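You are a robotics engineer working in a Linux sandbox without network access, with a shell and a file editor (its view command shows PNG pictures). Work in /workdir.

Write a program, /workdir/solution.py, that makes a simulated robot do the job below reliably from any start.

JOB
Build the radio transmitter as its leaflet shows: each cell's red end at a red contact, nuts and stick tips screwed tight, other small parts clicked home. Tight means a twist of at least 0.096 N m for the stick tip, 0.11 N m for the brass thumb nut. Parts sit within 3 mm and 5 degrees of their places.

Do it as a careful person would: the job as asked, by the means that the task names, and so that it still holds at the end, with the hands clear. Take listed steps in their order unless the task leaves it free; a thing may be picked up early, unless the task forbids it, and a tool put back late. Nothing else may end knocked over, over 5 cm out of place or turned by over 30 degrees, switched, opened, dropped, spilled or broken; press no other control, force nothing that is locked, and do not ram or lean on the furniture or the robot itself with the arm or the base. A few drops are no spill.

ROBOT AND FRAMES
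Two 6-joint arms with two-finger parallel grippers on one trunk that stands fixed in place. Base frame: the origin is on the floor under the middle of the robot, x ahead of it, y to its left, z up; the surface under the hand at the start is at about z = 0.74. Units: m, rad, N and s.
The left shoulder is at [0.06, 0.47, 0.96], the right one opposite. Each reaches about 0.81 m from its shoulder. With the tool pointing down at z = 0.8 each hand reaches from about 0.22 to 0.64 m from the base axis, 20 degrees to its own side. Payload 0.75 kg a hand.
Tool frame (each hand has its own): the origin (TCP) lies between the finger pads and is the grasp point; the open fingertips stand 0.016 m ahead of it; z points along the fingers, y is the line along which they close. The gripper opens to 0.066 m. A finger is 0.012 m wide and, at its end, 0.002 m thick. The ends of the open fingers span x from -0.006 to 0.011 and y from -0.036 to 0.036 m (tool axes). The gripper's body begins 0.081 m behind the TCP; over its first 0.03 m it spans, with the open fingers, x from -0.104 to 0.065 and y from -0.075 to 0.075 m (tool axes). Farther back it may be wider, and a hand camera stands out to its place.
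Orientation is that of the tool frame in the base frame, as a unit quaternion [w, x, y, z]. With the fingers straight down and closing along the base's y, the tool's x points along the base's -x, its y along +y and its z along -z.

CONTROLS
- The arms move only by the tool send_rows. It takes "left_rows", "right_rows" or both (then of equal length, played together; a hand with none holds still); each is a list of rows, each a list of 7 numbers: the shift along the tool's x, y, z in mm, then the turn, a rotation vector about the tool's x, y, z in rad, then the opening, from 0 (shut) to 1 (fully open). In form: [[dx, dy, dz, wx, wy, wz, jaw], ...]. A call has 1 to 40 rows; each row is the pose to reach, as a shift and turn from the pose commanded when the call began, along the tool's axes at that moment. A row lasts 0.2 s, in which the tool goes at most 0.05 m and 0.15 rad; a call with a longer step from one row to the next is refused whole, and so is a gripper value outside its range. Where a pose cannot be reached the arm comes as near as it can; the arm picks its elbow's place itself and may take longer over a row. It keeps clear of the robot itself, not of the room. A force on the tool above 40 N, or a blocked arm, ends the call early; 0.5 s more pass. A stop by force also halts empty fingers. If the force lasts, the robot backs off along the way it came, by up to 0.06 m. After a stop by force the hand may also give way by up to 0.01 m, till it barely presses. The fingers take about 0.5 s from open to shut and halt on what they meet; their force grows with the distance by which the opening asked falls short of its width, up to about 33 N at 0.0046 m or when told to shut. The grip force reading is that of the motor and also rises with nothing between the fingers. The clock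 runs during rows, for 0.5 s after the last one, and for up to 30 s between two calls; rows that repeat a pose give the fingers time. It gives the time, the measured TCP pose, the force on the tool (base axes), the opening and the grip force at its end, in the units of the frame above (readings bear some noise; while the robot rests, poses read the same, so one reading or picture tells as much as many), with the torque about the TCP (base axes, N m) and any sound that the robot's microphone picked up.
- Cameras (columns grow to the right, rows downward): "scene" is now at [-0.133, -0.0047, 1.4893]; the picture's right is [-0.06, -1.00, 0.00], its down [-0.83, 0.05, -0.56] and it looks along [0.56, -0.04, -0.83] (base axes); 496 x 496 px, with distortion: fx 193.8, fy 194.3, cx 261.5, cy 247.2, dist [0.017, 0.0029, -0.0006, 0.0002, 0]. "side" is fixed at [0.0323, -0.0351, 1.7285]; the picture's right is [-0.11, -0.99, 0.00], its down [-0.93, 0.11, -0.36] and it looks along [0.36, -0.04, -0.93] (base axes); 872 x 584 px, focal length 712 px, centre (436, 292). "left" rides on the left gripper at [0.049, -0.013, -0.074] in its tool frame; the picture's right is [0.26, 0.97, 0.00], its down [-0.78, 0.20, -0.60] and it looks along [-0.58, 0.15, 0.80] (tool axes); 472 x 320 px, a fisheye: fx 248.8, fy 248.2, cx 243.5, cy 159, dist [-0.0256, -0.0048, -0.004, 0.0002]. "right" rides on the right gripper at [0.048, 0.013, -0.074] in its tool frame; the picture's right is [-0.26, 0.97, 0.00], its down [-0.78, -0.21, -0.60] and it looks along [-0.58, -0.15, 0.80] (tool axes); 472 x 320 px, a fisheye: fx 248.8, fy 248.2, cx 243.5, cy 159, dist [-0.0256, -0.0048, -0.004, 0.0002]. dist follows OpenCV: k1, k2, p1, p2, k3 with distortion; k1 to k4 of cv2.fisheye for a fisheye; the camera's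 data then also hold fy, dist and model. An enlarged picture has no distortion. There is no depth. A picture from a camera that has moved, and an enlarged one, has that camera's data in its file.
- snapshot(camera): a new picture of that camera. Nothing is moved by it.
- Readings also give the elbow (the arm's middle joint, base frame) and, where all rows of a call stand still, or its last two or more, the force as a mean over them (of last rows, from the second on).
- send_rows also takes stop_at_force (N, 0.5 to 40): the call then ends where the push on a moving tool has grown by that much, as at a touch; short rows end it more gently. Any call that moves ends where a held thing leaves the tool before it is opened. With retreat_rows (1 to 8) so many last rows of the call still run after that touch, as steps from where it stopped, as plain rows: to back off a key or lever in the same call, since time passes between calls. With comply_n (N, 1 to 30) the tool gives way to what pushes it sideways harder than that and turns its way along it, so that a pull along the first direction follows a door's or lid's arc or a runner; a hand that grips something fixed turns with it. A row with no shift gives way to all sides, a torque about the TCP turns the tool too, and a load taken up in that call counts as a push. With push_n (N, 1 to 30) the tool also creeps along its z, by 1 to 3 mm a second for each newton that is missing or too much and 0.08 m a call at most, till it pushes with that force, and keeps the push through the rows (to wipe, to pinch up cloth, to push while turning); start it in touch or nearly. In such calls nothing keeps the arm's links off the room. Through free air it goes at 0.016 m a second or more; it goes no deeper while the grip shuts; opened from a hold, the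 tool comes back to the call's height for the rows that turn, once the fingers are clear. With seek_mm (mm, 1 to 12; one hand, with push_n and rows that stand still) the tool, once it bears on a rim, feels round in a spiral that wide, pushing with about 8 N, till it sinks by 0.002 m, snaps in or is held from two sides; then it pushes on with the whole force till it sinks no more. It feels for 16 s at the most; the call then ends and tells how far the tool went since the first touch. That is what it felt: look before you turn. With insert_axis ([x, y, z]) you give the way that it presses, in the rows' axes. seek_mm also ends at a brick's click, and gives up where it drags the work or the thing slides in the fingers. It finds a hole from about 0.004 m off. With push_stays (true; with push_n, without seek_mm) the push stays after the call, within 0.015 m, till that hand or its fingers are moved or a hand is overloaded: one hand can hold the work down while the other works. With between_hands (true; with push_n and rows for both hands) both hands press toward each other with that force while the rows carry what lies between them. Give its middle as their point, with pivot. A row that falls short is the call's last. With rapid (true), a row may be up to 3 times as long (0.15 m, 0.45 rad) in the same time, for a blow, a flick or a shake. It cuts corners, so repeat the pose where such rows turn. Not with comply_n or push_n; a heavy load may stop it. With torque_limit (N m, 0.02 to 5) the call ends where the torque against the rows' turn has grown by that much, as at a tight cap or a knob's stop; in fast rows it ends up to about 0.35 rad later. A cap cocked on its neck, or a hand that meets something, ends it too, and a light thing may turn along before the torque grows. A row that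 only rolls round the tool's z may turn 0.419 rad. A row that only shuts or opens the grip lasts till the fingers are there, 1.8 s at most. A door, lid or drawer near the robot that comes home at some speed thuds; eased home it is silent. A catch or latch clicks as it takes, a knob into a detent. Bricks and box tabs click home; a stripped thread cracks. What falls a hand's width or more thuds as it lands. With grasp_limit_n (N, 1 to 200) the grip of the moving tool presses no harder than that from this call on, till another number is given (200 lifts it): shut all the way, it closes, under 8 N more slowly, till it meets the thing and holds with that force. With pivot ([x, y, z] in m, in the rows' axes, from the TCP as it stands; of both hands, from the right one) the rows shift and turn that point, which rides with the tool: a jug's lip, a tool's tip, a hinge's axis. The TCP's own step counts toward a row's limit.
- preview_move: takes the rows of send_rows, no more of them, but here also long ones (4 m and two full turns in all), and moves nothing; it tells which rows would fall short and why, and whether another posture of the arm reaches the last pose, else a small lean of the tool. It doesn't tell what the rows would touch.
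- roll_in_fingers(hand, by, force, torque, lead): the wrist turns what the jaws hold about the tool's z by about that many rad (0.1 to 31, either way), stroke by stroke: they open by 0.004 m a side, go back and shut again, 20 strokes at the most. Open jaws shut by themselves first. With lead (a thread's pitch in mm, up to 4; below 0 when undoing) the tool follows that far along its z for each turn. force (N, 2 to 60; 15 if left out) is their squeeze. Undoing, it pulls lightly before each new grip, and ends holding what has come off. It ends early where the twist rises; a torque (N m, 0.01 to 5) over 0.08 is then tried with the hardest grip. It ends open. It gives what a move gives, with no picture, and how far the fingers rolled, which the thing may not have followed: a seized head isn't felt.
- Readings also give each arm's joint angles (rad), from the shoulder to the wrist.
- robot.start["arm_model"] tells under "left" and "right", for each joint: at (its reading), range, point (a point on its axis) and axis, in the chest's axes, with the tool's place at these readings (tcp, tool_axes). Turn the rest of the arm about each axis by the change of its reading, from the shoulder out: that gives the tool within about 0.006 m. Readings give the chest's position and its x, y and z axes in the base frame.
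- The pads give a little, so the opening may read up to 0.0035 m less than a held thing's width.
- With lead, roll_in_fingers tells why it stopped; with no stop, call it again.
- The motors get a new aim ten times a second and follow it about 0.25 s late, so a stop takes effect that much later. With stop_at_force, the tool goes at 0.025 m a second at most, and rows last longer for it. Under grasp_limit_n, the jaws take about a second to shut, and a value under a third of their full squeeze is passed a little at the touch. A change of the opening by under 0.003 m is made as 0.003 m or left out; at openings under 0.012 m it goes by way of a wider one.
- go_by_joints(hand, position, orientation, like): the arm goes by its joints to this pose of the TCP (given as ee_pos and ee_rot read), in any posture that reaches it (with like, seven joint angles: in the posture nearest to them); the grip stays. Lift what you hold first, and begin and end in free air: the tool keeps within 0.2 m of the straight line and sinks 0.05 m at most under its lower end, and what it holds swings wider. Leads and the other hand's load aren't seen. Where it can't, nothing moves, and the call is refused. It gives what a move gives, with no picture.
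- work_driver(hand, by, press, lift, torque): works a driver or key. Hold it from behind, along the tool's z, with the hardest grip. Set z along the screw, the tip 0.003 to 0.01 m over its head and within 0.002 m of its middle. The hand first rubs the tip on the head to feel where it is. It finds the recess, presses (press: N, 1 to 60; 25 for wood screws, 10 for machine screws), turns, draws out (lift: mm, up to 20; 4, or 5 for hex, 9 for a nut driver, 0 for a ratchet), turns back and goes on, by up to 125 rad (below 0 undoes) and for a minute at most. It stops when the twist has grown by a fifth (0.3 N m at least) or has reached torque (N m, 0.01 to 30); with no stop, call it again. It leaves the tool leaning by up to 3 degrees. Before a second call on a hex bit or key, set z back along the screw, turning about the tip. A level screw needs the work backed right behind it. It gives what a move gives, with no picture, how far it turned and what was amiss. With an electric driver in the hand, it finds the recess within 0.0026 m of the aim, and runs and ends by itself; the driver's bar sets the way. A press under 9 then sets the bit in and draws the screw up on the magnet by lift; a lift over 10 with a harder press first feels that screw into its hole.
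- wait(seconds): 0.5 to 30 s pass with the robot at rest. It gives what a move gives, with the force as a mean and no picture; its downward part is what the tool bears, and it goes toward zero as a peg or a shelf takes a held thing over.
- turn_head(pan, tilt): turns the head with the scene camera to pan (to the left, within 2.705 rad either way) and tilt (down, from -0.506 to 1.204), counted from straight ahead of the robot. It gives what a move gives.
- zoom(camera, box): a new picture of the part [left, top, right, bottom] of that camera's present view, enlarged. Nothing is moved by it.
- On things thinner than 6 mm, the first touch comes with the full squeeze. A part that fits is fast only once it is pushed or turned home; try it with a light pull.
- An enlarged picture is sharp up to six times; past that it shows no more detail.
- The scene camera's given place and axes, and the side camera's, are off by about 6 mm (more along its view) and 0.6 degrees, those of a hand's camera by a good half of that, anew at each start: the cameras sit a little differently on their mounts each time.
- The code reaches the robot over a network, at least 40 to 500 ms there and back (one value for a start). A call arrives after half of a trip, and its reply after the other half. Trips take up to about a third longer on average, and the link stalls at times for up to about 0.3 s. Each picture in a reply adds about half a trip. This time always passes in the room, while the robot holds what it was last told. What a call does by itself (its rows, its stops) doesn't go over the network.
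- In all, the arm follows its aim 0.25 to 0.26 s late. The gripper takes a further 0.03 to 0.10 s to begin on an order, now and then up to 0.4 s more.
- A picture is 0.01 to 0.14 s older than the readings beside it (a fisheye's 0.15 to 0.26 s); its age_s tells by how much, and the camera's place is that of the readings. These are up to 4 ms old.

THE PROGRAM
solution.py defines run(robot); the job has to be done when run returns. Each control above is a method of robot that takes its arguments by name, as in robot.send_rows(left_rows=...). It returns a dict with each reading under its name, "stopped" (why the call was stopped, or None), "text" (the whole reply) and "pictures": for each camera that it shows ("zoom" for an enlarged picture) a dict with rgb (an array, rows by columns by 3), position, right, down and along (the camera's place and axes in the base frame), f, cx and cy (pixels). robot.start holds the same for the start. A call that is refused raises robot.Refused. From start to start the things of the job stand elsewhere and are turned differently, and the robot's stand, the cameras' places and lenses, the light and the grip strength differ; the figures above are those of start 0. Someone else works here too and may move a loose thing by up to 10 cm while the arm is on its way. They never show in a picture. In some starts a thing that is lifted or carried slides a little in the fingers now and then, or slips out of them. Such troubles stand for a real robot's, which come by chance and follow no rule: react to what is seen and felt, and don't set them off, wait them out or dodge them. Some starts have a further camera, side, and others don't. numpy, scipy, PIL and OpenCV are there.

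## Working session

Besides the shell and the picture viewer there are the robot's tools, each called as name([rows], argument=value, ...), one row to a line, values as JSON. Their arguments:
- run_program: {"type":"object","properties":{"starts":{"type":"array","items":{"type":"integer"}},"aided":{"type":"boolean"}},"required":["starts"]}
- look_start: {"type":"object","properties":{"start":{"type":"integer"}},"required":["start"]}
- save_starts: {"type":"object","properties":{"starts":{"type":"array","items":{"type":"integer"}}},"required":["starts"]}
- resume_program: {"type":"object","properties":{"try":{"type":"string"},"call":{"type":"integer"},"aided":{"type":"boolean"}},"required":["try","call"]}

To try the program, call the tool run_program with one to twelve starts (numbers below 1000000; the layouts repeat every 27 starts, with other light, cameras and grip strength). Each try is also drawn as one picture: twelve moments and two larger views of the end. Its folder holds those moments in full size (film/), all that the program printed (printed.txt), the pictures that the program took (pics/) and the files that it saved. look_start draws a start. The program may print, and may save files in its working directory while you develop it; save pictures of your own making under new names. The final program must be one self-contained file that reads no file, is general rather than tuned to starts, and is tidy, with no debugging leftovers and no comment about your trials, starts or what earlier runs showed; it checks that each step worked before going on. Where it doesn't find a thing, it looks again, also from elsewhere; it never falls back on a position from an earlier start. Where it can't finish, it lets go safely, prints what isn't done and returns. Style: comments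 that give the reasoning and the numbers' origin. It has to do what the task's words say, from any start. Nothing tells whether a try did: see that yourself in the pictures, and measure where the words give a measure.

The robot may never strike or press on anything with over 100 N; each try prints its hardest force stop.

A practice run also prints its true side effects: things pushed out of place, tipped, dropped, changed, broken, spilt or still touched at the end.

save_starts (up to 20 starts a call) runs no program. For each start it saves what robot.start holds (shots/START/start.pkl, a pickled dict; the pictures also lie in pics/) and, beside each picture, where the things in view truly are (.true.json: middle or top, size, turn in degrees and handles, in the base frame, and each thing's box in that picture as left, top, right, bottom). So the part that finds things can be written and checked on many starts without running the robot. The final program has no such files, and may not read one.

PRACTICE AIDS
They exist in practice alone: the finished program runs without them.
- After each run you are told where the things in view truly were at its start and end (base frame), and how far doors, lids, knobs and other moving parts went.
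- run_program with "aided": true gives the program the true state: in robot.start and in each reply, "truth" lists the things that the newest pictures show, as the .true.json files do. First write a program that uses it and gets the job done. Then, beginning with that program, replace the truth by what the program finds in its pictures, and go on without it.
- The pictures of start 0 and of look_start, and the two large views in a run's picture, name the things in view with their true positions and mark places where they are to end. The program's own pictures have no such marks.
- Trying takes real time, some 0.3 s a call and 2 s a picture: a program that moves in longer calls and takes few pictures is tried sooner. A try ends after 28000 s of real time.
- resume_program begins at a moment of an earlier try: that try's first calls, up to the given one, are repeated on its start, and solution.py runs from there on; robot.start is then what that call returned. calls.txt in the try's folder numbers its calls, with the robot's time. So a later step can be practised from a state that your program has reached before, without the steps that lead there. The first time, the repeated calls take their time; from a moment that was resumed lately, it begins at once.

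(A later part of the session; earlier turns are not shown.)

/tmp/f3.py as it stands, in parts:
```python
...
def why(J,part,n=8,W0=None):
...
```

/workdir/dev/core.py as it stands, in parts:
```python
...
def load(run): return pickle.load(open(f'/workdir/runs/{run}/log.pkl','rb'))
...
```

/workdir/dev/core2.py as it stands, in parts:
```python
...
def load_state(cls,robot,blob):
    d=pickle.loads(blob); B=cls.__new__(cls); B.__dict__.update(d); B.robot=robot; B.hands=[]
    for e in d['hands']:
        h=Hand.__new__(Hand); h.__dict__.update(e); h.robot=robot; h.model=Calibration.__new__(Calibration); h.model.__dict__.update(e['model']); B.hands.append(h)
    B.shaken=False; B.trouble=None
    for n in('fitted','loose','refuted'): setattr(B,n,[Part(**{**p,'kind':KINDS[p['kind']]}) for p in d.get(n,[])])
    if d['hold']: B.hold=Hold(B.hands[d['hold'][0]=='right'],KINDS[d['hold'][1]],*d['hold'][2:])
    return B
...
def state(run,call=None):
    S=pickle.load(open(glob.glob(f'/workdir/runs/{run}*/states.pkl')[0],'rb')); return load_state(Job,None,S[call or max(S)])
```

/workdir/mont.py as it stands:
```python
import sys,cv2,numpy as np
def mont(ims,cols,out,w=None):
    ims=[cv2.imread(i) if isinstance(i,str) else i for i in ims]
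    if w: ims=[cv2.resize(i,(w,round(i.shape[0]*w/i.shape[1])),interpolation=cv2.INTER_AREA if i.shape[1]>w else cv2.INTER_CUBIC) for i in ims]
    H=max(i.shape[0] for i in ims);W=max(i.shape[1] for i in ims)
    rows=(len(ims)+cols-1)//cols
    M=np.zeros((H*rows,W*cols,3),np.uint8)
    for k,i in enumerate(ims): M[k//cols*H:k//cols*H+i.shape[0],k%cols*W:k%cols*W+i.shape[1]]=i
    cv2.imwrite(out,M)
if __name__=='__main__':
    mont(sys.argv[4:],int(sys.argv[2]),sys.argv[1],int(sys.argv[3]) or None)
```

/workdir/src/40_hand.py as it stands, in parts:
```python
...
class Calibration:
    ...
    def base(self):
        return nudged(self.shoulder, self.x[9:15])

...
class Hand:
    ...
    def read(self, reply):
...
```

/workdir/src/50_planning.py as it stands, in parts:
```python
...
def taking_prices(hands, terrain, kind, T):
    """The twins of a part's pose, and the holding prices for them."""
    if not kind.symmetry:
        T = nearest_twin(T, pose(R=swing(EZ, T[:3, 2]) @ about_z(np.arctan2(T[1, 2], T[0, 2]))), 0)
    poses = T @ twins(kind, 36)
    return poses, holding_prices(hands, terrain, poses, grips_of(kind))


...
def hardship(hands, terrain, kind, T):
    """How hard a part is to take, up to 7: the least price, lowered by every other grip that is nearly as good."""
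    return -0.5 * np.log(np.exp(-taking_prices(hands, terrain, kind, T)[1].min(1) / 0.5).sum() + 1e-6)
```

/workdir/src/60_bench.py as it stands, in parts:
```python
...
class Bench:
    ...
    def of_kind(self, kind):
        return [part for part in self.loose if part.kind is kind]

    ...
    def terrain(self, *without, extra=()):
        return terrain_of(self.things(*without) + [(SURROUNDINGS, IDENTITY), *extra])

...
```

```bash
cd /workdir && cat src/80_job.py
```

```text
# ----------------------------------------------------------------------------------------------
# The job.
# ----------------------------------------------------------------------------------------------

class Job(Fitter):
    def __init__(self, robot):
        super().__init__(robot)
        self.shaken, self.trouble = False, None     # whether the last step ended in trouble, and the last one met

    def attempt(self, step, *arguments):
        """Do a step, from a safe state; False if it met trouble."""
        try:
            if self.shaken:
                self.recover()
            self.shaken = False
            step(*arguments)
        except (Trouble, ValueError) as trouble:        # a fit to a hopeless picture ends in the latter
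            trace.fault(trouble)
            self.shaken, self.trouble = True, trouble
        return not self.shaken

    def recover(self):
        """Leave what is held in its seat or where it came from, and take the hands clear."""
        for hand in self.hands:
            hand.call('wait', seconds=0.5)
        hold = self.hold
        if hold and hold.hand.width > 2 and self.lodged(Part(hold.kind, hold.T)) is None:
            # Should the way back fail as well, the part is set down wherever it is then.
            tool, hold.origin = hold.origin, None
            if tool is None:
                corners = apply(hold.hand.T, hold.corners)
                tool = shifted(hold.hand.T, -(corners[:, 2] - self.terrain().under(corners)).min() * EZ)
            self.travel(hold.hand, shifted(tool, 30 * EZ), hold.corners)
            self.put(tool)
        elif hold and hold.hand.width > 2:
            self.let_go()
        self.hold = None
        for hand in self.hands:
            if hand.opening < hand.width - 1:
                hand.relax()
                hand.set_jaws(hand.width + 8, 3)
        self.park()

    def prepare(self):
        frame = self.find_board()
        for hand in self.hands:
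            hand.model = Calibration(hand.side, inv(frame) @ pose(SHOULDERS[hand.side]))
        self.overview()
        case = self.case
        for hand in self.hands:
            self.calibrate(hand)
        self.overview()
        if self.case is not case:
            raise Trouble('the case has moved while the arms were measured on it')

    def bring_in_reach(self):
        """If some seat is hard to reach, draw the case nearer, by less than the 5 cm that it may move."""
        if not self.of_kind(COVER):
            self.search(COVER)
        cover = self.of_kind(COVER)[0].T
        now = worst_seat(self.hands, self.case, cover)
        if now > 1:
            places = [pose(about_z(bearing * DEG) @ EX * distance, about_z(turn * DEG))
                      for distance in (25, 38) for bearing in (150, 180) for turn in (0, 7)]
            prices = [worst_seat(self.hands, place, cover) + 0.02 * np.linalg.norm(place[:3, 3]) for place in places]
            trace('case places', now, np.round(prices, 1))
            if min(prices) < now:
                self.slide_case(places[np.argmin(prices)])

    # ---- choosing ----

    def free_seats(self, kind):
        return [seat for seat in kind.seats
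                if not any(part.kind is kind and np.linalg.norm(part.T[:3, 3] - seat[:3, 3]) < 10 for part in self.fitted)]

    def lodged(self, part):
        """The free seat in which a loose part stands, past its rim; None if it stands in none."""
        for seat in self.free_seats(part.kind):
            off = gap(nearest_twin(self.case @ seat, part.T, part.kind.symmetry), part.T)
            if np.hypot(*off[:2]) < 3.5 and -4 < off[2] < part.kind.entry - 0.5 and np.linalg.norm(off[3:]) < 10 * DEG:
                return seat
        return None

    def in_the_way(self, part, seat, plan):
        """The loose parts that lie on that seat, keep the hand from it, or would be hard to take once this part is in it."""
        home, found = self.case @ seat, []
        seated = [(part.kind.mesh, home)]
        for other in self.loose:
            if other is not part and np.linalg.norm(other.middle - home[:3, 3]) < 140 + part.kind.radius:
                now, then = (hardship(self.hands, self.terrain(other, extra=extra), other.kind, other.T) for extra in ((), seated))
                if (then > max(now + 0.5, 1) or terrain_of(seated).under(apply(other.T, skin(other.kind.pieces, 5)), -2).max() > 0
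                        or plan.least > 5 and Plan(self.hands, self.terrain(part, other), part.kind, home).least < plan.least - 2):
                    found.append(other)
        return found

    def choose(self, kind):
        """The part of this kind and the seat that are the least trouble, the plan, and what is in the way."""
        options = []
        for part, seat in itertools.product(self.of_kind(kind), self.free_seats(kind)):
            plan = Plan(self.hands, self.terrain(part), kind, self.case @ seat)
            others = self.in_the_way(part, seat, plan)
            options.append((plan.best_grip(part.T, self.terrain(part), self.rng)[0] + 3 * len(others), part, seat, plan, others))
        trace('options', [(round(float(o[0]), 1), o[1].middle.round().astype(int).tolist(), round(o[2][1, 3]), len(o[4])) for o in options])
        return min(options, key=lambda option: option[0])[1:]

    def nearer_hand(self, part):
        return min(self.hands, key=lambda hand: np.linalg.norm(part.middle - hand.model.base[:3, 3]))

    # ---- fitting ----

    def carry(self, part, plan):
        """Take a part one step along a plan; gives it where it is let go, the hand, and whether that is its seat."""
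        kind = part.kind
        price, hand = plan.best_grip(part.T, self.terrain(part), self.rng)[:2]
        hand = hand if np.isfinite(price) else self.nearer_hand(part)
        if kind is COVER:
            self.measure_case(hand)
        self.measure(part, hand)
        price, hand, part.T, G, width = plan.best_grip(part.T, self.terrain(part), self.rng)
        trace('grip', price, hand.side, (part.T @ G)[:3, 3], (part.T @ G)[:3, 2], width)
        if not np.isfinite(price):
            self.shove(part)
            raise Trouble(f'there is no way to take the {kind.name}')
        self.take(hand, part, G, width)
        hold = self.hold
        for _ in range(3):
            price, T, is_seat = plan.best_release(hold, G)
            trace('release', price, is_seat, T[:3, 3], T[:3, 2], (T @ hold.G)[:3, 2])
            if not np.isfinite(price):
                raise Trouble(f'the {kind.name} cannot be set down as it is held')
            corners = hold.corners
            self.travel(hand, shifted(T @ hold.G, (kind.entry + 16 if is_seat else 25) * EZ), corners)
            self.look_at_hold()
            if np.abs(hold.corners - corners).max() < 2:        # or else it has slid on the way
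                break
        if not is_seat:
            return self.put(T @ hold.G), hand, False
        self.seat(inv(self.case) @ T)
        return self.let_go(), hand, True

    def finish(self, part, hand, seat):
        """Bring a part that stands in its seat home and see that it is; False if it has to come out again."""
        kind = part.kind
        for looks in (1, 2, 3, 4):
            if not self.examine(part, hand, seat) and not part.fast:
                self.loose.remove(part)
                raise Trouble(f'the {kind.name} is not in its seat')
            # Of the 3 mm and 5 degrees that are allowed, about a third is kept for the cameras' error.
            distance, angle = mismatch(self.case @ seat, part.T, kind.symmetry)
            home, proud = distance < 2 and angle < 3.5 * DEG, part.T[2, 3] - seat[2, 3]
            # Heights are seen to 0.4 mm; a thread that seemed tight a whole turn above its seat is tried again.
            if kind.twist and proud > 0.9 and looks < 3:
                part.fast = False
            if home and (part.fast or not (kind.clicks or kind.twist)):
                break
            if looks == 4:
                # What is all the way down after being pressed or turned so often is left as it is.
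                if not (part.fast or (kind.clicks or kind.twist) and home and proud < 0.9):
                    return False
                print(f'Doubtful: the {kind.name} seems {distance:.1f} mm and {angle / DEG:.0f} degrees off,',
                      'though it is fast.' if part.fast else 'but was not felt to go home.')
            elif not part.fast:
                if self.lodged(part) is None:
                    return False
                if kind.twist or kind.clicks:
                    hand = self.screw(part, seat) if kind.twist else self.press(part, seat)
        self.loose.remove(part)
        self.fitted.append(Part(kind, nearest_twin(seat, inv(self.case) @ part.T, kind.symmetry)))
        return True

    def fit_one(self, kind):
        """Bring a loose part of this kind home, or else move aside one that is in its way."""
        if all(self.lodged(part) is None for part in self.of_kind(kind)):
            self.overview()
        trace.mark(kind.name)
        if not self.of_kind(kind):
            self.search(kind)
        for part in self.of_kind(kind):
            seat = self.lodged(part)
            if seat is not None and self.finish(part, self.nearer_hand(part), seat):
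                return
        part, seat, plan, others = self.choose(kind)
        if others:
            other, terrain = others[0], self.terrain(others[0], extra=[(kind.mesh, self.case @ seat)])
            plan = Plan(self.hands, terrain, other.kind, self.case @ self.free_seats(other.kind)[0])
            plan.bar_seat()
            self.carry(other, plan)
            return
        for _ in range(5):
            part, hand, seated = self.carry(part, plan)
            if seated and self.finish(part, hand, seat):
                return

    def build(self):
        if not any(self.attempt(self.prepare) for _ in range(3)):
            return
        any(self.attempt(self.bring_in_reach) for _ in range(3))
        for kind in LEAFLET:
            for _ in range(8 + 6 * len(kind.seats)):
                if self.missing(kind):
                    self.attempt(self.fit_one, kind)
            if self.missing(kind):      # the later steps rest on this one
                return


def run(robot):
    job = Job(robot)
    job.build()
    any(job.attempt(job.park) for _ in range(3))
    undone = [f'{job.missing(kind)} x {kind.name}' for kind in LEAFLET if job.missing(kind)]
    print(f'Not done: {", ".join(undone)}. The last trouble: {job.trouble}.' if undone else 'The transmitter is built.')
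```

```bash
cd /workdir && for s in 115 121 124; do echo "#### $s"; grep -n -E "== state|!!|shove|way|plan" runs/040_start$s/trace.txt | cut -c1-170 | tail -22; done
```

```text
#### 115
219: 954 !! TROUBLE Trouble no display is to be seen @ search:247 < fit_one:177 < attempt:16
221: 962 == state display 798s
226: 986 shove 15.35 [-24.3  30.5   0. ] [70.33 34.22 -0.24] [ 0.17  0.62 -0.77]
228: 996 !! TROUBLE Trouble there is no way to take the display @ carry:123 < fit_one:190 < attempt:16
230:1005 == state display 830s
235:1020 shove 8.98 [ 16.31 -35.42   0.  ] [82.93  1.42  0.83] [ 0.17 -0.62 -0.77]
237:1033 !! TROUBLE Trouble there is no way to take the display @ carry:123 < fit_one:190 < attempt:16
239:1042 == state display 858s
244:1061 shove 14.64 [-18.14  34.53   0.  ] [66.25 30.26  0.1 ] [ 0.25  0.43 -0.87]
246:1072 !! TROUBLE Trouble there is no way to take the display @ carry:123 < fit_one:190 < attempt:16
248:1080 == state display 888s
253:1098 shove 10.99 [ 14.16 -36.34   0.  ] [80.81 11.02  0.16] [ 0.15 -0.55 -0.82]
255:1111 !! TROUBLE Trouble there is no way to take the display @ carry:123 < fit_one:190 < attempt:16
257:1120 == state display 924s
263:1146 shove 14.63 [-25.94  29.12   0.  ] [60.45 26.8   1.88] [ 0.25  0.43 -0.87]
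265:1157 !! TROUBLE Trouble there is no way to take the display @ carry:123 < fit_one:190 < attempt:16
267:1166 == state display 957s
272:1190 shove 14.54 [-14.45 -36.22   0.  ] [60.06  5.58  0.97] [ 0.15 -0.55 -0.82]
274:1204 !! TROUBLE Trouble there is no way to take the display @ carry:123 < fit_one:190 < attempt:16
276:1213 == state display 992s
281:1243 shove 15.79 [-7.77 38.22  0.  ] [63.23 30.84  0.76] [ 0.    0.71 -0.71]
283:1257 !! TROUBLE Trouble there is no way to take the display @ carry:123 < fit_one:190 < attempt:16
#### 121
224: 680 !! TROUBLE Trouble there is no way to take the display @ carry:123 < fit_one:190 < attempt:16
226: 689 == state display 610s
230: 699 shove inf [21.02 22.79  0.  ] [123.9   47.45  -0.16] [ 0.  0. -1.]
231: 699 !! TROUBLE Trouble there is no way to take the display @ carry:123 < fit_one:190 < attempt:16
233: 709 == state display 627s
237: 721 shove inf [27.02 15.19  0.  ] [129.05  42.52  -0.17] [ 0.  0. -1.]
238: 721 !! TROUBLE Trouble there is no way to take the display @ carry:123 < fit_one:190 < attempt:16
240: 730 == state display 643s
244: 739 shove inf [25.01 18.32  0.  ] [127.41  44.31  -1.05] [ 0.  0. -1.]
245: 739 !! TROUBLE Trouble there is no way to take the display @ carry:123 < fit_one:190 < attempt:16
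247: 748 == state display 656s
251: 757 shove inf [29.55  9.38  0.  ] [130.52  37.03  -0.54] [ 0.  0. -1.]
252: 757 !! TROUBLE Trouble there is no way to take the display @ carry:123 < fit_one:190 < attempt:16
254: 766 == state display 671s
258: 774 shove inf [19.9  23.77  0.  ] [123.27  47.82  -1.23] [ 0.  0. -1.]
259: 774 !! TROUBLE Trouble there is no way to take the display @ carry:123 < fit_one:190 < attempt:16
261: 783 == state display 683s
265: 793 shove inf [21.38 22.44  0.  ] [125.8   47.51  -2.04] [ 0.  0. -1.]
266: 793 !! TROUBLE Trouble there is no way to take the display @ carry:123 < fit_one:190 < attempt:16
268: 801 == state display 696s
272: 811 shove inf [17.58 25.53  0.  ] [122.69  49.44  -2.06] [ 0.  0. -1.]
273: 811 !! TROUBLE Trouble there is no way to take the display @ carry:123 < fit_one:190 < attempt:16
#### 124
219: 699 shove 11.72 [-19.67  33.68   0.  ] [88.74 19.1  -0.19] [ 0.29  0.5  -0.82]
221: 708 !! TROUBLE Trouble there is no way to take the display @ carry:123 < fit_one:190 < attempt:16
223: 716 == state display 589s
227: 726 shove inf [30.38  6.18  0.  ] [119.63  17.05  -0.28] [ 0.  0. -1.]
228: 726 !! TROUBLE Trouble there is no way to take the display @ carry:123 < fit_one:190 < attempt:16
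230: 734 == state display 602s
234: 743 shove inf [27.13 14.99  0.  ] [116.98  23.86   0.01] [ 0.  0. -1.]
235: 743 !! TROUBLE Trouble there is no way to take the display @ carry:123 < fit_one:190 < attempt:16
237: 751 == state display 616s
241: 760 shove 15.75 [-23.09  31.43   0.  ] [80.3  32.1  -0.23] [ 0.17  0.62 -0.77]
243: 769 !! TROUBLE Trouble there is no way to take the display @ carry:123 < fit_one:190 < attempt:16
245: 777 == state display 634s
250: 793 shove 11.67 [ 18.29 -25.03   0.  ] [105.01   3.93   0.87] [ 0.15 -0.55 -0.82]
252: 806 !! TROUBLE Trouble there is no way to take the display @ carry:123 < fit_one:190 < attempt:16
254: 816 == state display 661s
260: 837 !! TROUBLE Trouble the fingers are held up above the display @ approach:78 < take:90 < carry:124 < fit_one:190
262: 847 == state display 686s
266: 857 shove inf [23.67 20.02  0.  ] [120.26  22.32   1.07] [ 0.  0. -1.]
267: 857 !! TROUBLE Trouble there is no way to take the display @ carry:123 < fit_one:190 < attempt:16
269: 865 == state display 702s
274: 879 shove inf [17.09 25.86  0.  ] [115.28  27.52   0.74] [ 0.  0. -1.]
275: 879 !! TROUBLE Trouble there is no way to take the display @ carry:123 < fit_one:190 < attempt:16
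```

```bash
cd /workdir && cat src/70_skills.py
```

```text
# ----------------------------------------------------------------------------------------------
# Handling one part: take it, set it down, seat it, press it, screw it on, and check it.
# ----------------------------------------------------------------------------------------------

@dataclass
class Hold:
    """A part in a hand; G is the tool's pose in the part's frame, origin the tool's pose when it gripped."""
    hand: Hand
    kind: Kind
    G: np.ndarray
    width: float
    origin: np.ndarray

    @property
    def T(self):
        return self.hand.T @ inv(self.G)

    @property
    def foot(self):
        """The point of the part that has to find its place, in the tool frame."""
        return apply(inv(self.G), self.kind.middle * (self.kind is CELL))

    @property
    def corners(self):
        return apply(inv(self.G), skin(self.kind.pieces, 15))


def centred(kind, G, width):
    """The grip G as the closing pads leave it: square to the faces that they meet, with the part midway."""
    grips = grips_of(kind)
    candidates = (twins(kind, 72)[:, None] @ grips.G[grips.width == width]).reshape(-1, 4, 4)
    like = candidates[np.argmax(np.einsum('nij,ij->n', candidates[:, :3, :3], G[:3, :3]))]
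    R = swing(G[:3, 1], like[:3, 1]) @ G[:3, :3]
    pad = apply(G, PAD)
    return pose(pad - R[:, 1] * (R[:, 1] @ (pad - like[:3, 3])) - R @ PAD, R)


def roomy_opening(terrain, tools, width):
    """The widest opening of the jaws that costs nothing more at these tool poses than a narrow one."""
    openings = [min(round(width + extra), round(JAW_OPEN)) for extra in (14, 9, 5)]
    prices = [terrain.crowding(np.array(tools), hand_shape(opening)).max() for opening in openings]
    return next(opening for opening, price in zip(openings, prices) if price <= prices[-1] + 0.15)


def spans(hand, width):
    """Whether the jaws are as wide as this; the pads give, so they read about 1.1 mm less."""
    return abs(hand.width + 1.1 - width) < 2.7


class Fitter(Bench):
    def __init__(self, robot):
        super().__init__(robot)
        self.hold = None

    # ---- taking and leaving ----

    def rise(self, hand):
        hand.move(self.raised(hand, hand.T, hand.T[2, 3] + 30), 0.25)

    def approach(self, hand, part, G, width):
        """Bring the open fingers round the part, after a last look from just above it."""
        kind, tool = part.kind, part.T @ G
        self.park(but=hand)
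        hand.set_jaws(roomy_opening(self.terrain(part), [tool], width))
        above = apply(part.T, kind.corners)[:, 2].max() - apply(tool, fingers(hand.opening).points)[:, 2].min()
        self.travel(hand, shifted(tool, min(above + 14, 45) * EZ))
        hand.rest(2)
        shot = self.shot(hand, part.middle, 2 * kind.radius + 25, part)
        fit = fit_in([shot], kind.mesh, part.T, spread([1.5, 1.5, 0.4], min(3, 60 / kind.radius)))
        merit = merit_of(kind, [shot], self.ground(), fit.T)
        trace('last look', kind.name, fit.match, fit.count, merit, gap(part.T, fit.T)[:3], gap(part.T, fit.T)[3:] / DEG)
        trace.keep('last look', shots=[shot], kind=kind.name, T=part.T, found=fit.T, things=self.things(part) + [(fingers(hand.width), hand.T)])
        # Glare and shade may spoil either the colours or the edges, but not both.
        if fit.match < (0.3 if merit > 0.1 else 0.4 if merit > -0.4 else 0.6):
            raise Trouble(f'the {kind.name} has moved')
        part.T = nearest_twin(fit.T, part.T, kind.symmetry)
        if hand.settle(part.T @ G, PAD, 0.3, 1.0)[2] > 3.5:
            raise Trouble(f'the fingers are held up above the {kind.name}')

    @staticmethod
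    def grip(hand, kind, width):
        hand.set_jaws(0, 3)
        if not spans(hand, width):
            hand.rest(3)
        trace('gripped', hand.width, width, hand.reply[hand.side + '_finger_force'])
        if not spans(hand, width):
            raise Trouble(f'the grip on the {kind.name} is {hand.width:.0f} mm wide, not {width:.0f}')

    def take(self, hand, part, G, width):
        self.approach(hand, part, G, width)
        self.grip(hand, part.kind, width)
        self.hold = Hold(hand, part.kind, centred(part.kind, inv(part.T) @ hand.T, width), width, hand.T)
        self.loose.remove(part)
        self.rise(hand)
        self.look_at_hold()

    def look_at_hold(self):
        """Find how the part sits in the fingers now, and give the view."""
        hold = self.hold
        hand, kind = hold.hand, hold.kind
        hand.rest(2)
        if not spans(hand, hold.width):
            raise Trouble(f'the {kind.name} has slipped')
        shot = self.shot(hand, apply(hold.T, kind.middle), 2 * kind.radius + 20)
        # Between flat pads it can only slide along them and turn about the line on which they close.
        pads = pose(apply(hand.T, PAD), hand.T[:3, :3])
        still, slid = (fit_in([shot], kind.mesh, hold.T, spread([mm, 0.4, mm], [0.8, degrees, 0.8], pads, hold.T))
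                       for mm, degrees in ((0.8, 2), (3.5, 9)))
        fit = slid if slid.match > still.match + 0.08 else still
        trace('in hand', kind.name, still.match, slid.match, fit.count, gap(hold.G, inv(fit.T) @ hand.T) / np.repeat([1, DEG], 3))
        trace.keep('in hand', shots=[shot], kind=kind.name, T=hold.T, found=fit.T, things=self.things() + [(fingers(hand.width), hand.T)])
        if fit.match < 0.25:
            raise Trouble(f'the {kind.name} does not show in the fingers as it should')
        hold.G = inv(nearest_twin(fit.T, hold.T, kind.symmetry)) @ hand.T
        return shot.view

    def let_go(self):
        """Open and rise; the part counts as loose till it is found to be home."""
        hold = self.hold
        hand, part = hold.hand, Part(hold.kind, hold.T, hold.hand.clicked)
        hand.relax()
        self.hold = None
        self.loose.append(part)
        hand.set_jaws(roomy_opening(self.terrain(part), [hand.T], hold.width), 4)
        self.rise(hand)
        return part

    def put(self, tool):
        """From above, set the held part down where the tool has this pose."""
        self.hold.hand.settle(tool, self.hold.foot, 0, 3)
        self.hold.hand.clicked = False
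        return self.let_go()

    # ---- sliding ----

    def shove(self, part):
        """With the shut fingers, push a part that no grip can get at 25 mm along, towards more room."""
        kind, others, options = part.kind, self.terrain(part), []
        outline, spots = apply(part.T, skin(kind.pieces, 3)), free_spots(others, kind)[0]
        middle = outline.mean(0)
        for way in about_z(np.arange(0, 360, 30) * DEG + self.rng.random()) @ EX:
            goal, ahead = shifted(part.T, 25 * way), np.vstack([outline + d * way for d in (8, 16, 25)])
            price = (3 * (others.under(ahead) > ahead[:, 2] + 2).any() + 0.4 * hardship(self.hands, others, kind, goal)
                     + 0.04 * np.linalg.norm(spots - middle - 25 * way, axis=1).min())
            in_line = outline[np.abs((outline - middle) @ np.cross(EZ, way)) < 7]
            for gap_behind in (6, 14):
                reach = ((middle - in_line) @ way).max() + gap_behind
                start, step = middle - reach * way, (gap_behind + 25) * way
                start[2] = max(others.under(np.linspace(start, start + step), 4).max(), outline[:, 2].min()) + 3.5
                tools, prices = poke_prices(self.hands, self.terrain(), start)
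                prices = (prices + poke_prices(self.hands, others, start + step)[1]) / 2
                side, k = np.unravel_index(prices.argmin(), prices.shape)
                if start[2] < outline[:, 2].max() - 3:
                    options.append((price + prices.min(), self.hands[side], tools[k], pokes()[1][k], step, goal))
        price, hand, tool, point, step, goal = min(options, key=lambda option: option[0], default=[np.inf] * 6)
        trace('shove', price, step, goal[:3, 3] if options else 0, tool[:3, 2] if options else 0)
        if np.isfinite(price):
            self.park(but=hand)
            hand.set_jaws(0, 3)
            self.travel(hand, shifted(tool, 30 * EZ))
            hand.settle(tool, point, 0, 2)
            hand.move(shifted(tool, step), 0.1)
            hand.move(shifted(tool, 0.8 * step + 5 * EZ), 0.1)
            part.T = goal
            self.rise(hand)

    def slide_case(self, goal):
        """Slide the empty case along the board to another pose."""
        grips = grips_of(EMPTY_CASE)
        prices = holding_prices(self.hands, self.terrain(), self.case[None], grips)[:, 0]
        if not np.isfinite(prices.min()):
            raise Trouble('there is no way to take hold of the case')
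        side, k = np.unravel_index(prices.argmin(), prices.shape)
        hand, width = self.hands[side], grips.width[k]
        self.measure_case(hand)
        tool = self.case @ grips.G[k]
        hand.set_jaws(width + 8)
        self.travel(hand, shifted(tool, 30 * EZ))
        hand.settle(tool, PAD, 0.3, 1.0)
        self.grip(hand, EMPTY_CASE, width)
        tool = hand.T
        hand.move(goal @ inv(self.case) @ tool, 0.05, load=-2 * EZ)
        hand.relax()
        self.place_case(hand.T @ inv(tool) @ self.case)
        hand.set_jaws(width + 8, 4)
        self.rise(hand)

    # ---- seating ----

    def case_as_seen(self, views, covering, doubt=spread([2.5, 2.5, 0.8], [0.25, 0.25, 1.5])):
        """The case's pose as one hand's camera has it from one place, with these things before it; None if it isn't there."""
        backdrops = [Drawing(view, [(BOARD, IDENTITY)] + covering) for view in views]
        fit = align(views, self.assembly(), self.case, doubt, backdrops)
        trace('case', fit.match, fit.count, gap(self.case, fit.T)[:3], gap(self.case, fit.T)[3:] / DEG)
        trace.keep('case', shots=views, mesh=self.assembly(), T=self.case, found=fit.T, things=[(BOARD, IDENTITY)] + covering)
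        return fit.T if fit.match > 0.45 and fit.count > 120 else None

    def measure_case(self, hand):
        middle = apply(self.case, (0, 0, 15))
        self.go_to_view(hand, self.terrain(), middle, 60, (), 185, 10)
        case = self.case_as_seen([hand.look(middle, 240)], [(fingers(hand.width), hand.T)])
        if case is None:
            raise Trouble('the case is not where it was')
        self.place_case(case)

    def seat(self, local):
        """From above, bring the held part into its place, given in the case's frame, and push it home."""
        hold = self.hold
        hand, kind = hold.hand, hold.kind
        for _ in range(3):
            views = [self.look_at_hold(), hand.look(apply(self.case, local[:3, 3] / 2), 260)]
            case = self.case_as_seen(views, [(kind.mesh, hold.T), (fingers(hand.width), hand.T)])
            if case is not None:
                self.place_case(case)
            elif kind is COVER:         # it hides the case, which has been looked at just before
                case = self.case
            else:
                raise Trouble('the case is not where it was')
            tool, hand.clicked = case @ local @ hold.G, False
            hand.settle(tool, hold.foot, kind.entry + 2.5, 0.6)
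            if self.sink(hand, tool, hold.foot, kind.entry - 1.5):
                # Beyond about 20 N the part slides in the fingers.
                self.push(hand, tool, hold.foot, range(8, 21, 3) if kind.clicks else ())
                return
            hand.move(shifted(hand.T, 16 * EZ), 0.25)
        raise Trouble(f'the {kind.name} does not go in')

    @staticmethod
    def sink(hand, tool, point, rim):
        """Go down by feel till something bears. If a point of the tool is then still rim mm too high, feel round."""
        aim, tries = tool, 0
        for _ in range(50):
            height = (apply(hand.T, point) - apply(tool, point))[2]
            if height < -3 or hand.bears and height < rim:
                return True
            if hand.bears:
                tries += 1
                if tries > 16:
                    break
                aim = shifted(tool, about_z(1.1 * tries) @ EX * (0.6 + 0.1 * tries))
            hand.inch(aim, point, 0 if hand.bears else 1.5)
            trace('sink', apply(hand.T, point) - apply(tool, point), gap(tool, hand.T)[3:] / DEG, hand.force, tries)
        return False

    @staticmethod
    def push(hand, tool, point, forces):
        """Press straight down, harder step by step, till a click is heard."""
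        for force in forces:
            height = (apply(hand.T, point) - apply(tool, point))[2]
            if hand.clicked or height < -3:
                break
            hand.move(shifted(tool, (height - 0.5) * EZ), load=-force * EZ, hold=2)
            trace('push', force, apply(hand.T, point) - apply(tool, point), hand.force, hand.width)

    def press(self, part, seat):
        """Press a part that stands in its seat home with the shut fingers, on the middle of its top."""
        kind, home = part.kind, self.case @ seat
        top = np.r_[part.middle[:2], apply(home, kind.corners)[:, 2].max()]
        proud = apply(part.T, kind.corners)[:, 2].max() - top[2]
        tools, prices = poke_prices(self.hands, self.terrain(part), top)
        if not np.isfinite(prices.min()):
            raise Trouble(f'there is no way to press the {kind.name}')
        side, k = np.unravel_index(prices.argmin(), prices.shape)
        hand, point = self.hands[side], pokes()[1][k]
        self.park(but=hand)
        hand.set_jaws(0, 3)
        self.travel(hand, shifted(tools[k], (proud + 20) * EZ))
        hand.rest(2)
        # This posture has its own small error, which the part's place as seen from here takes out.
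        shot = self.shot(hand, part.middle, 2 * kind.radius + 25, part)
        fit = fit_in([shot], kind.mesh, part.T, spread([1.2, 1.2, 0.3], 0.3))
        tool = shifted(tools[k], (fit.T - part.T)[:3, 3] * (fit.match > 0.4))
        hand.clicked = False
        hand.settle(tool, point, proud + 2.5, 0.7)
        self.sink(hand, tool, point, np.inf)
        self.push(hand, tool, point, range(8, 33, 4))
        part.fast = part.fast or hand.clicked
        hand.relax()
        self.rise(hand)
        return hand

    # ---- screwing ----

    def best_stroke(self, part):
        """The hand, the grip and the run of poses that screw a part on with the least ado."""
        grips, terrain, found = grips_of(part.kind), self.terrain(part), []
        for hand, k in itertools.product(self.hands, np.flatnonzero(grips.G[:, 2, 2] < -0.6)):
            poses, price = widest_stroke(hand, terrain, part.kind, pose(part.T[:3, 3]), grips.G[k], grips.width[k])
            if len(poses) > 2:
                found.append((price + 2 * grips.price[k] + 16 / (len(poses) - 1), hand, grips.G[k], poses))
        if not found:
            raise Trouble(f'there is no room to turn the {part.kind.name}')
        trace('stroke', [(f[0], f[1].side, f[2][:3, 2], len(f[3])) for f in [min(found, key=lambda f: f[0])]])
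        return min(found, key=lambda f: f[0])[1:]

    def follow_case(self, hand, part):
        """Look at the case past the fingers, which are round the part; gives how far it has turned clockwise."""
        before, place = self.case, part.T[:3, 3]
        case = self.case_as_seen([hand.look((place + before[:3, 3]) / 2, 260)], [(part.kind.mesh, part.T), (fingers(hand.width), hand.T)],
                                 spread([1.2, 1.2, 0.6], [0.25, 0.25, 4], pose(place), before))
        if case is None:
            raise Trouble('the case is not where it was')
        self.place_case(case)
        part.T = pose(apply(self.case @ inv(before), place), part.T[:3, :3])
        return -gap(before, self.case)[5]

    def stroke(self, hand, part, G, span, left, twists):
        """Turn the gripped part, which is left mm from its seat, through one stroke; True once it is tight.

        The twists that are felt are added to the list.
        """
        start, angle, along = part.T, 0.0, 0.0
        while angle < span - 0.01:
            # From the first touch the twist grows by 0.05 N m with each notch.
            notches = 1 if max(twists) > 0.07 else 2 if left - PITCH * angle / (2 * np.pi) < 0.9 else 4
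            angles = np.minimum(angle + NOTCH * np.arange(1, notches + 1), span)
            # The push keeps the thread in touch and the case on the board.
            hand.follow([hand.model.joints(T) for T in start @ pose(R=about_z(-angles)) @ G], load=-4 * EZ)
            # Only the last joint runs freely enough to tell the twist; its own friction is 0.025 N m.
            twists.append((-hand.torque @ forward(hand.q)[:3, 2] - 0.025) / -G[2, 2])
            angle = angles[-1]
            trace('turn', angle / DEG, twists[-1], hand.force[2], hand.width)
            # The case stands loose, and it takes 0.2 N m to turn it along.
            if twists[-1] > 0.07:
                along += self.follow_case(hand, part)
            # A free thread reads 0.07 N m at most. On a tight one the pads stick and slip, so the readings jump.
            if np.sum(np.array(twists) > part.kind.twist + 0.025) >= 3 or along > 3 * DEG:
                return True
        return False

    def screw(self, part, seat):
        """Turn a part that stands on its thread, stroke by stroke, till it is tight; gives the hand that did it."""
        kind, width, twists = part.kind, part.kind.pinches[0][2], [0.0]
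        hand, G, poses = self.best_stroke(part)
        left, span, part.T = part.T[2, 3] - seat[2, 3], (len(poses) - 1) * NOTCH, poses[0]
        self.approach(hand, part, G, width)
        opening = hand.opening
        while True:
            part.T = pose((*part.T[:2, 3], seat[2, 3] + max(left, 0)), poses[0, :3, :3])
            self.grip(hand, kind, width)
            part.fast = self.stroke(hand, part, G, span, left, twists)
            left -= PITCH * span / (2 * np.pi)
            hand.relax()
            hand.set_jaws(opening, 3)
            if part.fast or left < -2 * PITCH:
                break
            back = part.T @ pose(6 * EZ, about_z(np.arange(-span, 0.01, NOTCH))) @ G
            hand.follow([hand.model.joints(T) for T in back], hold=3)
            self.follow_case(hand, part)
            trace('height', (inv(self.case) @ part.T)[:3, 3], left, max(twists))
            hand.settle(part.T @ G, PAD, 0.3, 1.0)
        self.rise(hand)
        return hand

    # ---- checking ----

    def examine(self, part, hand, seat):
        """Sets the pose of a part at its seat from two sides, each time against the case; False if it isn't there."""
        kind, shots = part.kind, []
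        for _ in range(2):
            self.go_to_view(hand, self.terrain(part), part.middle, min(kind.radius, 30), [s.view for s in shots], 165 + 0.4 * kind.radius)
            views = [hand.look(part.middle, 2 * kind.radius + 45), hand.look(apply(self.case, seat[:3, 3] / 2), 260)]
            case = self.case_as_seen(views, [(kind.mesh, part.T), (fingers(hand.width), hand.T)])
            if case is not None:
                if not shots:
                    self.place_case(case)
                views[0].T = self.case @ inv(case) @ views[0].T
            shots.append(Shot(views[0], Drawing(views[0], self.things(part) + [(fingers(hand.width), hand.T)])))
        fit = max((fit_in(shots, kind.mesh, T, spread([1, 1, 2.5], min(2, 60 / kind.radius)), 0.3)
                   for T in (part.T, nearest_twin(self.case @ seat, part.T, kind.symmetry))), key=lambda f: f.match)
        trace('examined', kind.name, fit.match, fit.count, gap(nearest_twin(self.case @ seat, fit.T, kind.symmetry), fit.T) / np.repeat([1, DEG], 3))
        trace.keep('examined', shots=shots, kind=kind.name, T=part.T, found=fit.T, things=self.things(part))
        if fit.match > 0.4:
            part.T = fit.T
        return fit.match > 0.4
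```

```bash
cd /workdir && for s in 115 121 124; do echo "#### $s"; grep -E "== state|!!|options|^ *[0-9]+ grip|release|case places" runs/040_start$s/trace.txt | cut -c1-150 | awk '/state radio/{f=1} f' | head -14; done; ls runs/040_start121 runs/040_start121/film
```

```text
#### 115
 484 == state radio module 434s
 484 options [(3.8, [-48, -214, 12], 0, 0)]
 491 grip 3.76 right [ -51.63 -208.43   22.9 ] [-0.01  0.01 -1.  ] 36.00
 502 gripped 34.70 36.00 33.20
 505 release 3.57 False [-128.5   35.    12. ] [-1.  0.  0.] [ 0.09  0.   -1.  ]
 532 grip 2.42 right [-160.3    35.13   21.51] [ 0.8  -0.   -0.61] 7.60
 543 gripped 6.40 7.60 33.90
 546 release 0.72 True [40.29 -0.68  5.5 ] [0. 0. 1.] [ 0.61 -0.   -0.79]
 591 == state display 534s
 591 options [(inf, [96, 11, 9], 0, 0)]
 601 grip inf left [97.    7.35 26.22] [-0.01  0.   -1.  ] 23.60
 609 !! TROUBLE Trouble there is no way to take the display @ carry:123 < fit_one:190 < attempt:16
 617 == state display 554s
 617 options [(inf, [73, 29, 9], 0, 0)]
#### 121
 461 == state radio module 418s
 461 options [(2.7, [-208, -140, 12], 0, 0)]
 468 grip 2.83 right [-209.39 -141.09   16.77] [-0.24 -0.41 -0.88] 36.00
 478 gripped 34.70 36.00 32.20
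 481 release 2.45 False [-135.97   28.02    3.93] [-0.19  0.32  0.93] [-0.26  0.45 -0.86]
 505 grip 1.20 right [-137.77   30.02   36.45] [ 0.48 -0.15 -0.87] 7.60
 517 gripped 6.70 7.60 32.80
 520 release 0.32 True [38.02 -3.59  5.5 ] [0. 0. 1.] [ 0.36  0.34 -0.87]
 567 == state display 517s
 567 options [(inf, [106, 30, 9], 0, 0)]
 574 grip inf left [109.75  27.32  26.75] [ 0.  0. -1.] 23.60
 574 !! TROUBLE Trouble there is no way to take the display @ carry:123 < fit_one:190 < attempt:16
 583 == state display 530s
 583 options [(inf, [107, 29, 9], 0, 0)]
#### 124
 448 == state radio module 374s
 448 options [(3.0, [-139, -279, 12], 0, 0)]
 455 grip 3.01 right [-137.7  -279.96   20.63] [ 0.1  -0.5  -0.86] 36.00
 464 gripped 34.80 36.00 27.10
 467 release 2.74 False [-145.97   28.02    3.93] [-0.19  0.32  0.93] [-0.31  0.54 -0.78]
 490 grip 1.32 right [-147.82   28.25   37.16] [ 0.36 -0.11 -0.92] 7.60
 503 gripped 6.70 7.60 26.60
 506 release 0.68 True [40.23 -0.56  5.5 ] [0. 0. 1.] [ 0.27  0.26 -0.93]
 560 == state display 468s
 560 options [(4.4, [102, -2, 9], 0, 0)]
 568 grip 4.48 right [ 98.87 -12.74  24.01] [ 0.14  0.59 -0.79] 41.60
 579 !! TROUBLE Trouble the fingers are held up above the display @ approach:78 < take:90 < carry:124 < fit_one:190
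 588 == state display 494s
 588 options [(inf, [102, -2, 9], 0, 0)]
runs/040_start121:
calls.txt
film
film.png
log.pkl
pics
printed.txt
prof.txt
solution.py
states.pkl
trace.txt

runs/040_start121/film:
00_0s.png
01_52s.png
02_107s.png
03_158s.png
04_225s.png
05_312s.png
06_482s.png
07_663s.png
08_828s.png
09_968s.png
10_1195s.png
11_1384s.png
```

```bash
cd /workdir && cat > /tmp/g1.py <<'E'
exec(open('/workdir/dev/core2.py').read())
for s in (115,121,124):
    S=pickle.load(open(f'/workdir/runs/040_start{s}/states.pkl','rb'))
    print('####',s)
    for c in sorted(S)[:7]:
        J=load_state(Job,None,S[c])
        for d in J.of_kind(DISPLAY):
            print(c,[p.kind.name[:3] for p in J.fitted],d.T[:3,3].round(),'z',d.T[:3,2].round(2),'x',d.T[:3,0].round(2),'hard %.2f'%hardship(J.hands,J.terrain(d),DISPLAY,d.T), 'min %.2f'%taking_prices(J.hands,J.terrain(d),DISPLAY,d.T)[1].min())
E
python3 /tmp/g1.py; cat /tmp/f3.py | head -40
```

```text
#### 115
113 [] [96. 11. -0.] z [-0.  0.  1.] x [1.   0.02 0.  ] hard 6.91 min inf
179 ['cel'] [96. 11. -0.] z [-0.  0.  1.] x [1.   0.02 0.  ] hard 6.91 min inf
247 ['cel'] [96. 11. -0.] z [-0.  0.  1.] x [1.   0.02 0.  ] hard 6.91 min inf
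308 ['cel', 'cel'] [96. 11. -0.] z [-0.  0.  1.] x [1.   0.02 0.  ] hard 6.91 min inf
372 ['cel', 'cel', 'sti'] [96. 11. -0.] z [-0.  0.  1.] x [1.   0.02 0.  ] hard 6.91 min inf
484 ['cel', 'cel', 'sti', 'sti'] [96. 11. -0.] z [-0.  0.  1.] x [1.   0.02 0.  ] hard 6.91 min inf
591 ['cel', 'cel', 'sti', 'sti', 'rad'] [96. 11. -0.] z [-0.  0.  1.] x [1.   0.02 0.  ] hard 6.91 min inf
#### 121
109 [] [106.  30.  -0.] z [-0.  0.  1.] x [0.42 0.91 0.  ] hard 6.91 min inf
175 ['cel'] [106.  30.  -0.] z [-0.  0.  1.] x [0.42 0.91 0.  ] hard 6.91 min inf
283 ['cel', 'cel'] [106.  30.  -0.] z [-0.  0.  1.] x [0.42 0.91 0.  ] hard 6.91 min inf
351 ['cel', 'cel', 'sti'] [106.  30.  -0.] z [-0.  0.  1.] x [0.42 0.91 0.  ] hard 6.91 min inf
461 ['cel', 'cel', 'sti', 'sti'] [106.  30.  -0.] z [-0.  0.  1.] x [0.42 0.91 0.  ] hard 6.91 min inf
567 ['cel', 'cel', 'sti', 'sti', 'rad'] [106.  30.  -0.] z [-0.  0.  1.] x [0.42 0.91 0.  ] hard 6.91 min inf
583 ['cel', 'cel', 'sti', 'sti', 'rad'] [107.  29.  -0.] z [-0. -0.  1.] x [0.42 0.91 0.  ] hard 6.91 min inf
#### 124
115 [] [102.  -2.  -0.] z [-0. -0.  1.] x [-0.24 -0.97 -0.  ] hard 6.91 min inf
182 ['cel'] [102.  -2.  -0.] z [-0. -0.  1.] x [-0.24 -0.97 -0.  ] hard 6.91 min inf
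284 ['cel', 'cel'] [102.  -2.  -0.] z [-0. -0.  1.] x [-0.24 -0.97 -0.  ] hard 6.91 min inf
347 ['cel', 'cel', 'sti'] [102.  -2.  -0.] z [-0. -0.  1.] x [-0.24 -0.97 -0.  ] hard 2.15 min 2.15
448 ['cel', 'cel', 'sti', 'sti'] [102.  -2.  -0.] z [-0. -0.  1.] x [-0.24 -0.97 -0.  ] hard 2.15 min 2.15
560 ['cel', 'cel', 'sti', 'sti', 'rad'] [102.  -2.  -0.] z [-0. -0.  1.] x [-0.24 -0.97 -0.  ] hard 2.15 min 2.15
588 ['cel', 'cel', 'sti', 'sti', 'rad'] [102.  -2.  -1.] z [-0.01  0.01  1.  ] x [-0.24 -0.97  0.01] hard 6.91 min inf
exec(open('/workdir/dev/core2.py').read())
def why(J,part,n=8,W0=None):
    kind=part.kind; T=part.T; terrain=J.terrain(part); g=grips_of(kind)
    if not kind.symmetry: T=nearest_twin(T, pose(R=swing(EZ, T[:3, 2]) @ about_z(np.arctan2(T[1, 2], T[0, 2]))), 0)
    poses=T@twins(kind,36); out=[]
    for P in poses:
        for G,w in zip(g.G,g.width):
            t=P@G
            if W0 and w!=W0: continue
            if t[2,2]>-0.35 or abs(t[2,1])>0.8: continue
            clear=[]
            for pts,m in hand_shape(round(w+5)):
                W=apply(t,pts); clear.append((W[:,2]-terrain.under(W,m[0][0])).min()-m[0][1])
            for h in J.hands:
                own=inv(h.model.base)@t; q=inverse(own); r=np.linalg.norm(wrist_of(own))
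                out.append((max(r-590,0)+max(-min(clear),0)+50*(abs(q[5])>2.85),h.side,w,round(r),round(np.degrees(np.arccos(-t[2,2]))),round(t[2,1],2),np.round(clear),q[3:].round(1)))
    for o in sorted(out,key=lambda o:o[0])[:n]: print('  %.1f'%o[0],*o[1:])
if __name__=='__main__':
  for run,call,name in (('038_start110',421,'stick unit'),('038_start112',443,'radio module'),('038_start113',2291,'stick tip')):
    J=state(run,call); p=J.of_kind(KINDS[name])[0]; print(name,J.hardship(p)); why(J,p,6)
```

View /workdir/runs/040_start121/film/11_1384s.png

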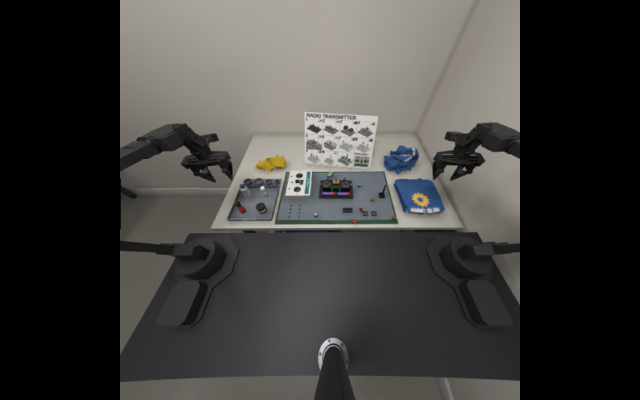

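```bash
cd /workdir && cat > /tmp/g2.py <<'E'
__name__='x'
exec(open('/tmp/f3.py').read())
for s,c,c2 in ((115,113,591),(121,109,567),(124,115,560)):
  for cc in (c,c2):
    J=state(f'040_start{s}',cc); print(s,cc,[h.model.base[:3,3].round() for h in J.hands]); why(J,J.of_kind(DISPLAY)[0],5)
E
python3 /tmp/g2.py; cat src/30_kinematics.py
```

```text
115 113 [array([-425.,  492.,  212.]), array([-422., -449.,  213.])]
  14.5 right 41.6 591 45 -0.0 [ -3. -13.   8.] [-0.8  0.9  1.3]
  16.2 right 41.6 590 45 -0.0 [ -1. -16.  10.] [-0.8  0.9  1.3]
  18.8 right 41.6 603 38 -0.0 [11. -6. 10.] [-0.6  1.   1. ]
  19.4 right 41.6 591 45 -0.0 [ -7. -18.   4.] [-0.8  0.9  1.3]
  19.8 right 41.6 587 45 0.0 [-19. -20.  10.] [-0.8  0.9 -1.8]
115 591 [array([-425.,  492.,  212.]), array([-422., -449.,  213.])]
  18.4 right 41.6 590 45 -0.0 [-18. -12.  10.] [-0.8  0.9  1.3]
  18.8 right 41.6 603 38 -0.0 [-6. -6. 10.] [-0.6  1.   1. ]
  19.0 right 41.6 599 38 0.0 [ -5. -10.  10.] [-0.6  1.  -2.1]
  20.4 right 23.6 608 45 -0.0 [16. -2. 10.] [ 0.7  1.2 -1.2]
  20.9 right 23.6 601 52 -0.0 [  4. -10.  10.] [ 0.9  1.  -1.5]
121 109 [array([-431.,  496.,  213.]), array([-437., -453.,  214.])]
  0.1 left 23.6 586 38 -0.0 [-0. 20. 10.] [0.3 0.7 2.6]
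  0.9 left 23.6 591 38 0.0 [ 8. 23. 10.] [ 0.3  0.7 -0.5]
  1.2 left 23.6 591 38 0.0 [ 4. 18.  6.] [ 0.3  0.7 -0.5]
  2.0 left 23.6 587 38 -0.0 [-2. 18.  9.] [0.3 0.7 2.6]
  2.3 left 23.6 592 38 0.0 [ 6. 26.  8.] [ 0.3  0.7 -0.5]
121 567 [array([-431.,  496.,  213.]), array([-437., -453.,  214.])]
  12.0 left 23.6 586 38 -0.0 [-12.  17.  10.] [0.3 0.7 2.6]
  13.8 left 23.6 587 38 -0.0 [-14.  15.   9.] [0.3 0.7 2.6]
  16.5 left 23.6 586 38 -0.0 [-17.  13.   6.] [0.3 0.7 2.6]
  16.9 left 23.6 607 30 -0.0 [ 1. 25. 11.] [0.2 1.1 2.8]
  18.3 left 23.6 588 38 -0.0 [-18.  11.   4.] [0.3 0.7 2.6]
124 115 [array([-416.,  492.,  212.]), array([-425., -450.,  212.])]
  3.6 right 41.6 594 38 -0.0 [ 5. 10. 10.] [ 0.6  0.9 -1. ]
  3.8 right 41.6 594 38 -0.0 [0. 6. 6.] [ 0.6  0.9 -1. ]
  4.7 right 41.6 595 38 -0.0 [3. 9. 8.] [ 0.6  0.9 -1. ]
  5.8 left 23.6 594 45 0.0 [-1. -2. 10.] [ 0.7  0.7 -1. ]
  6.5 right 41.6 595 38 -0.0 [-2.  4.  4.] [ 0.6  0.9 -1. ]
124 560 [array([-416.,  492.,  212.]), array([-425., -450.,  212.])]
  0.0 right 41.6 590 38 0.0 [14.  0. 10.] [0.6 0.9 2.1]
  2.2 right 41.6 579 45 -0.0 [10. -2. 10.] [ 0.8  0.8 -1.3]
  2.2 right 41.6 591 38 0.0 [ 5. -1.  9.] [0.6 0.9 2.1]
  3.6 right 41.6 594 38 -0.0 [11.  5. 10.] [ 0.6  0.9 -1. ]
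  3.8 right 41.6 594 38 -0.0 [7. 0. 6.] [ 0.6  0.9 -1. ]
# ----------------------------------------------------------------------------------------------
# The arm's geometry (robot.start["arm_model"], turned back to all joints at zero), in the frame
# of its shoulder: a turret, two pitch joints, then roll, pitch and roll about one wrist point.
# ----------------------------------------------------------------------------------------------

SHOULDERS = {'left': np.array([60.0, 470, 960]), 'right': np.array([60.0, -470, 960])}
JOINT_SIGNS = {'left': np.array([-1, 1, 1, -1, 1, -1]), 'right': np.ones(6)}
UPPER_ARM, FOREARM, HAND = np.array([59.6, 0, 300]), 300.0, 199.8
UPPER_LENGTH, UPPER_LEAN = np.linalg.norm(UPPER_ARM), np.arctan2(UPPER_ARM[0], UPPER_ARM[2])
TRUNK_EDGE = np.array([120, -112])      # x and z of the trunk's upper front edge


def linkage(q):
    """The tool's pose, and a point on each joint's axis and its direction."""
    turret = about_z(q[0])
    upper = turret @ about_y(q[1])
    fore = upper @ about_y(q[2])
    rolled = fore @ about_z(q[3])
    tool = rolled @ about_y(q[4]) @ about_z(q[5])
    elbow = upper @ UPPER_ARM
    wrist = elbow + FOREARM * fore[:, 2]
    points = np.array([np.zeros(3), np.zeros(3), elbow, wrist, wrist, wrist])
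    axes = np.array([EZ, turret[:, 1], turret[:, 1], fore[:, 2], rolled[:, 1], tool[:, 2]])
    return pose(wrist + HAND * tool[:, 2], tool), points, axes


def forward(q):
    """The tool's pose for one set of joint angles or many."""
    turret, shoulder, elbow, roll, pitch, spin = np.moveaxis(q, -1, 0)
    fore = about_z(turret) @ about_y(shoulder + elbow)
    tool = fore @ about_z(roll) @ about_y(pitch) @ about_z(spin)
    return pose(about_z(turret) @ about_y(shoulder) @ UPPER_ARM + FOREARM * fore[..., 2] + HAND * tool[..., 2], tool)


def clear_of_trunk(q):
    """Whether the robot lets its hand be there: balls on the hand against the trunk's edge.

    The edge and the balls' sizes are fitted to what preview_move refuses, and hold 8 mm to spare.
    """
    balls = np.array([[0, 36, 0, 16], [0, -36, 0, 16], [0, 55, -50, 16], [0, -55, -50, 16], [0, 60, -96, 25], [0, -60, -96, 25],
                      [49, 0, -74, 11], [49, 0, -110, 13], [-80, 0, -100, 9], [-50, 0, -140, 53], [0, 0, -200, 45]])
    T = forward(q)
    beyond = (T[..., [0, 2], :3] @ balls[:, :3].T + T[..., [0, 2], 3:] - TRUNK_EDGE[:, None]).clip(0)
    return (np.linalg.norm(beyond, axis=-2) > balls[:, 3]).all(-1)


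def jacobian(q):
    """The nudge of the tool per radian of each joint (columns)."""
    T, points, axes = linkage(q)
    return np.vstack([np.cross(axes, T[:3, 3] - points).T, axes.T])


def wrist_of(T):
    return T[..., :3, 3] - HAND * T[..., :3, 2]


def inverse(T):
    """Joint angles (elbow up, wrist bent down) for one tool pose or many; the arm is straight if it is too far."""
    x, y, z = np.moveaxis(wrist_of(T), -1, 0)
    bend = np.arccos(np.clip((x * x + y * y + z * z - UPPER_LENGTH ** 2 - FOREARM ** 2)
                             / (2 * UPPER_LENGTH * FOREARM), -1, 1))
    turret = np.arctan2(y, x)
    shoulder = (np.arctan2(np.hypot(x, y), z) - UPPER_LEAN
                - np.arctan2(FOREARM * np.sin(bend), UPPER_LENGTH + FOREARM * np.cos(bend)))
    elbow = bend + UPPER_LEAN
    R = about_y(-shoulder - elbow) @ about_z(-turret) @ T[..., :3, :3]
    return np.stack([turret, shoulder, elbow, np.arctan2(R[..., 1, 2], R[..., 0, 2]),
                     np.arccos(np.clip(R[..., 2, 2], -1, 1)), np.arctan2(R[..., 2, 1], -R[..., 2, 0])], -1)
```

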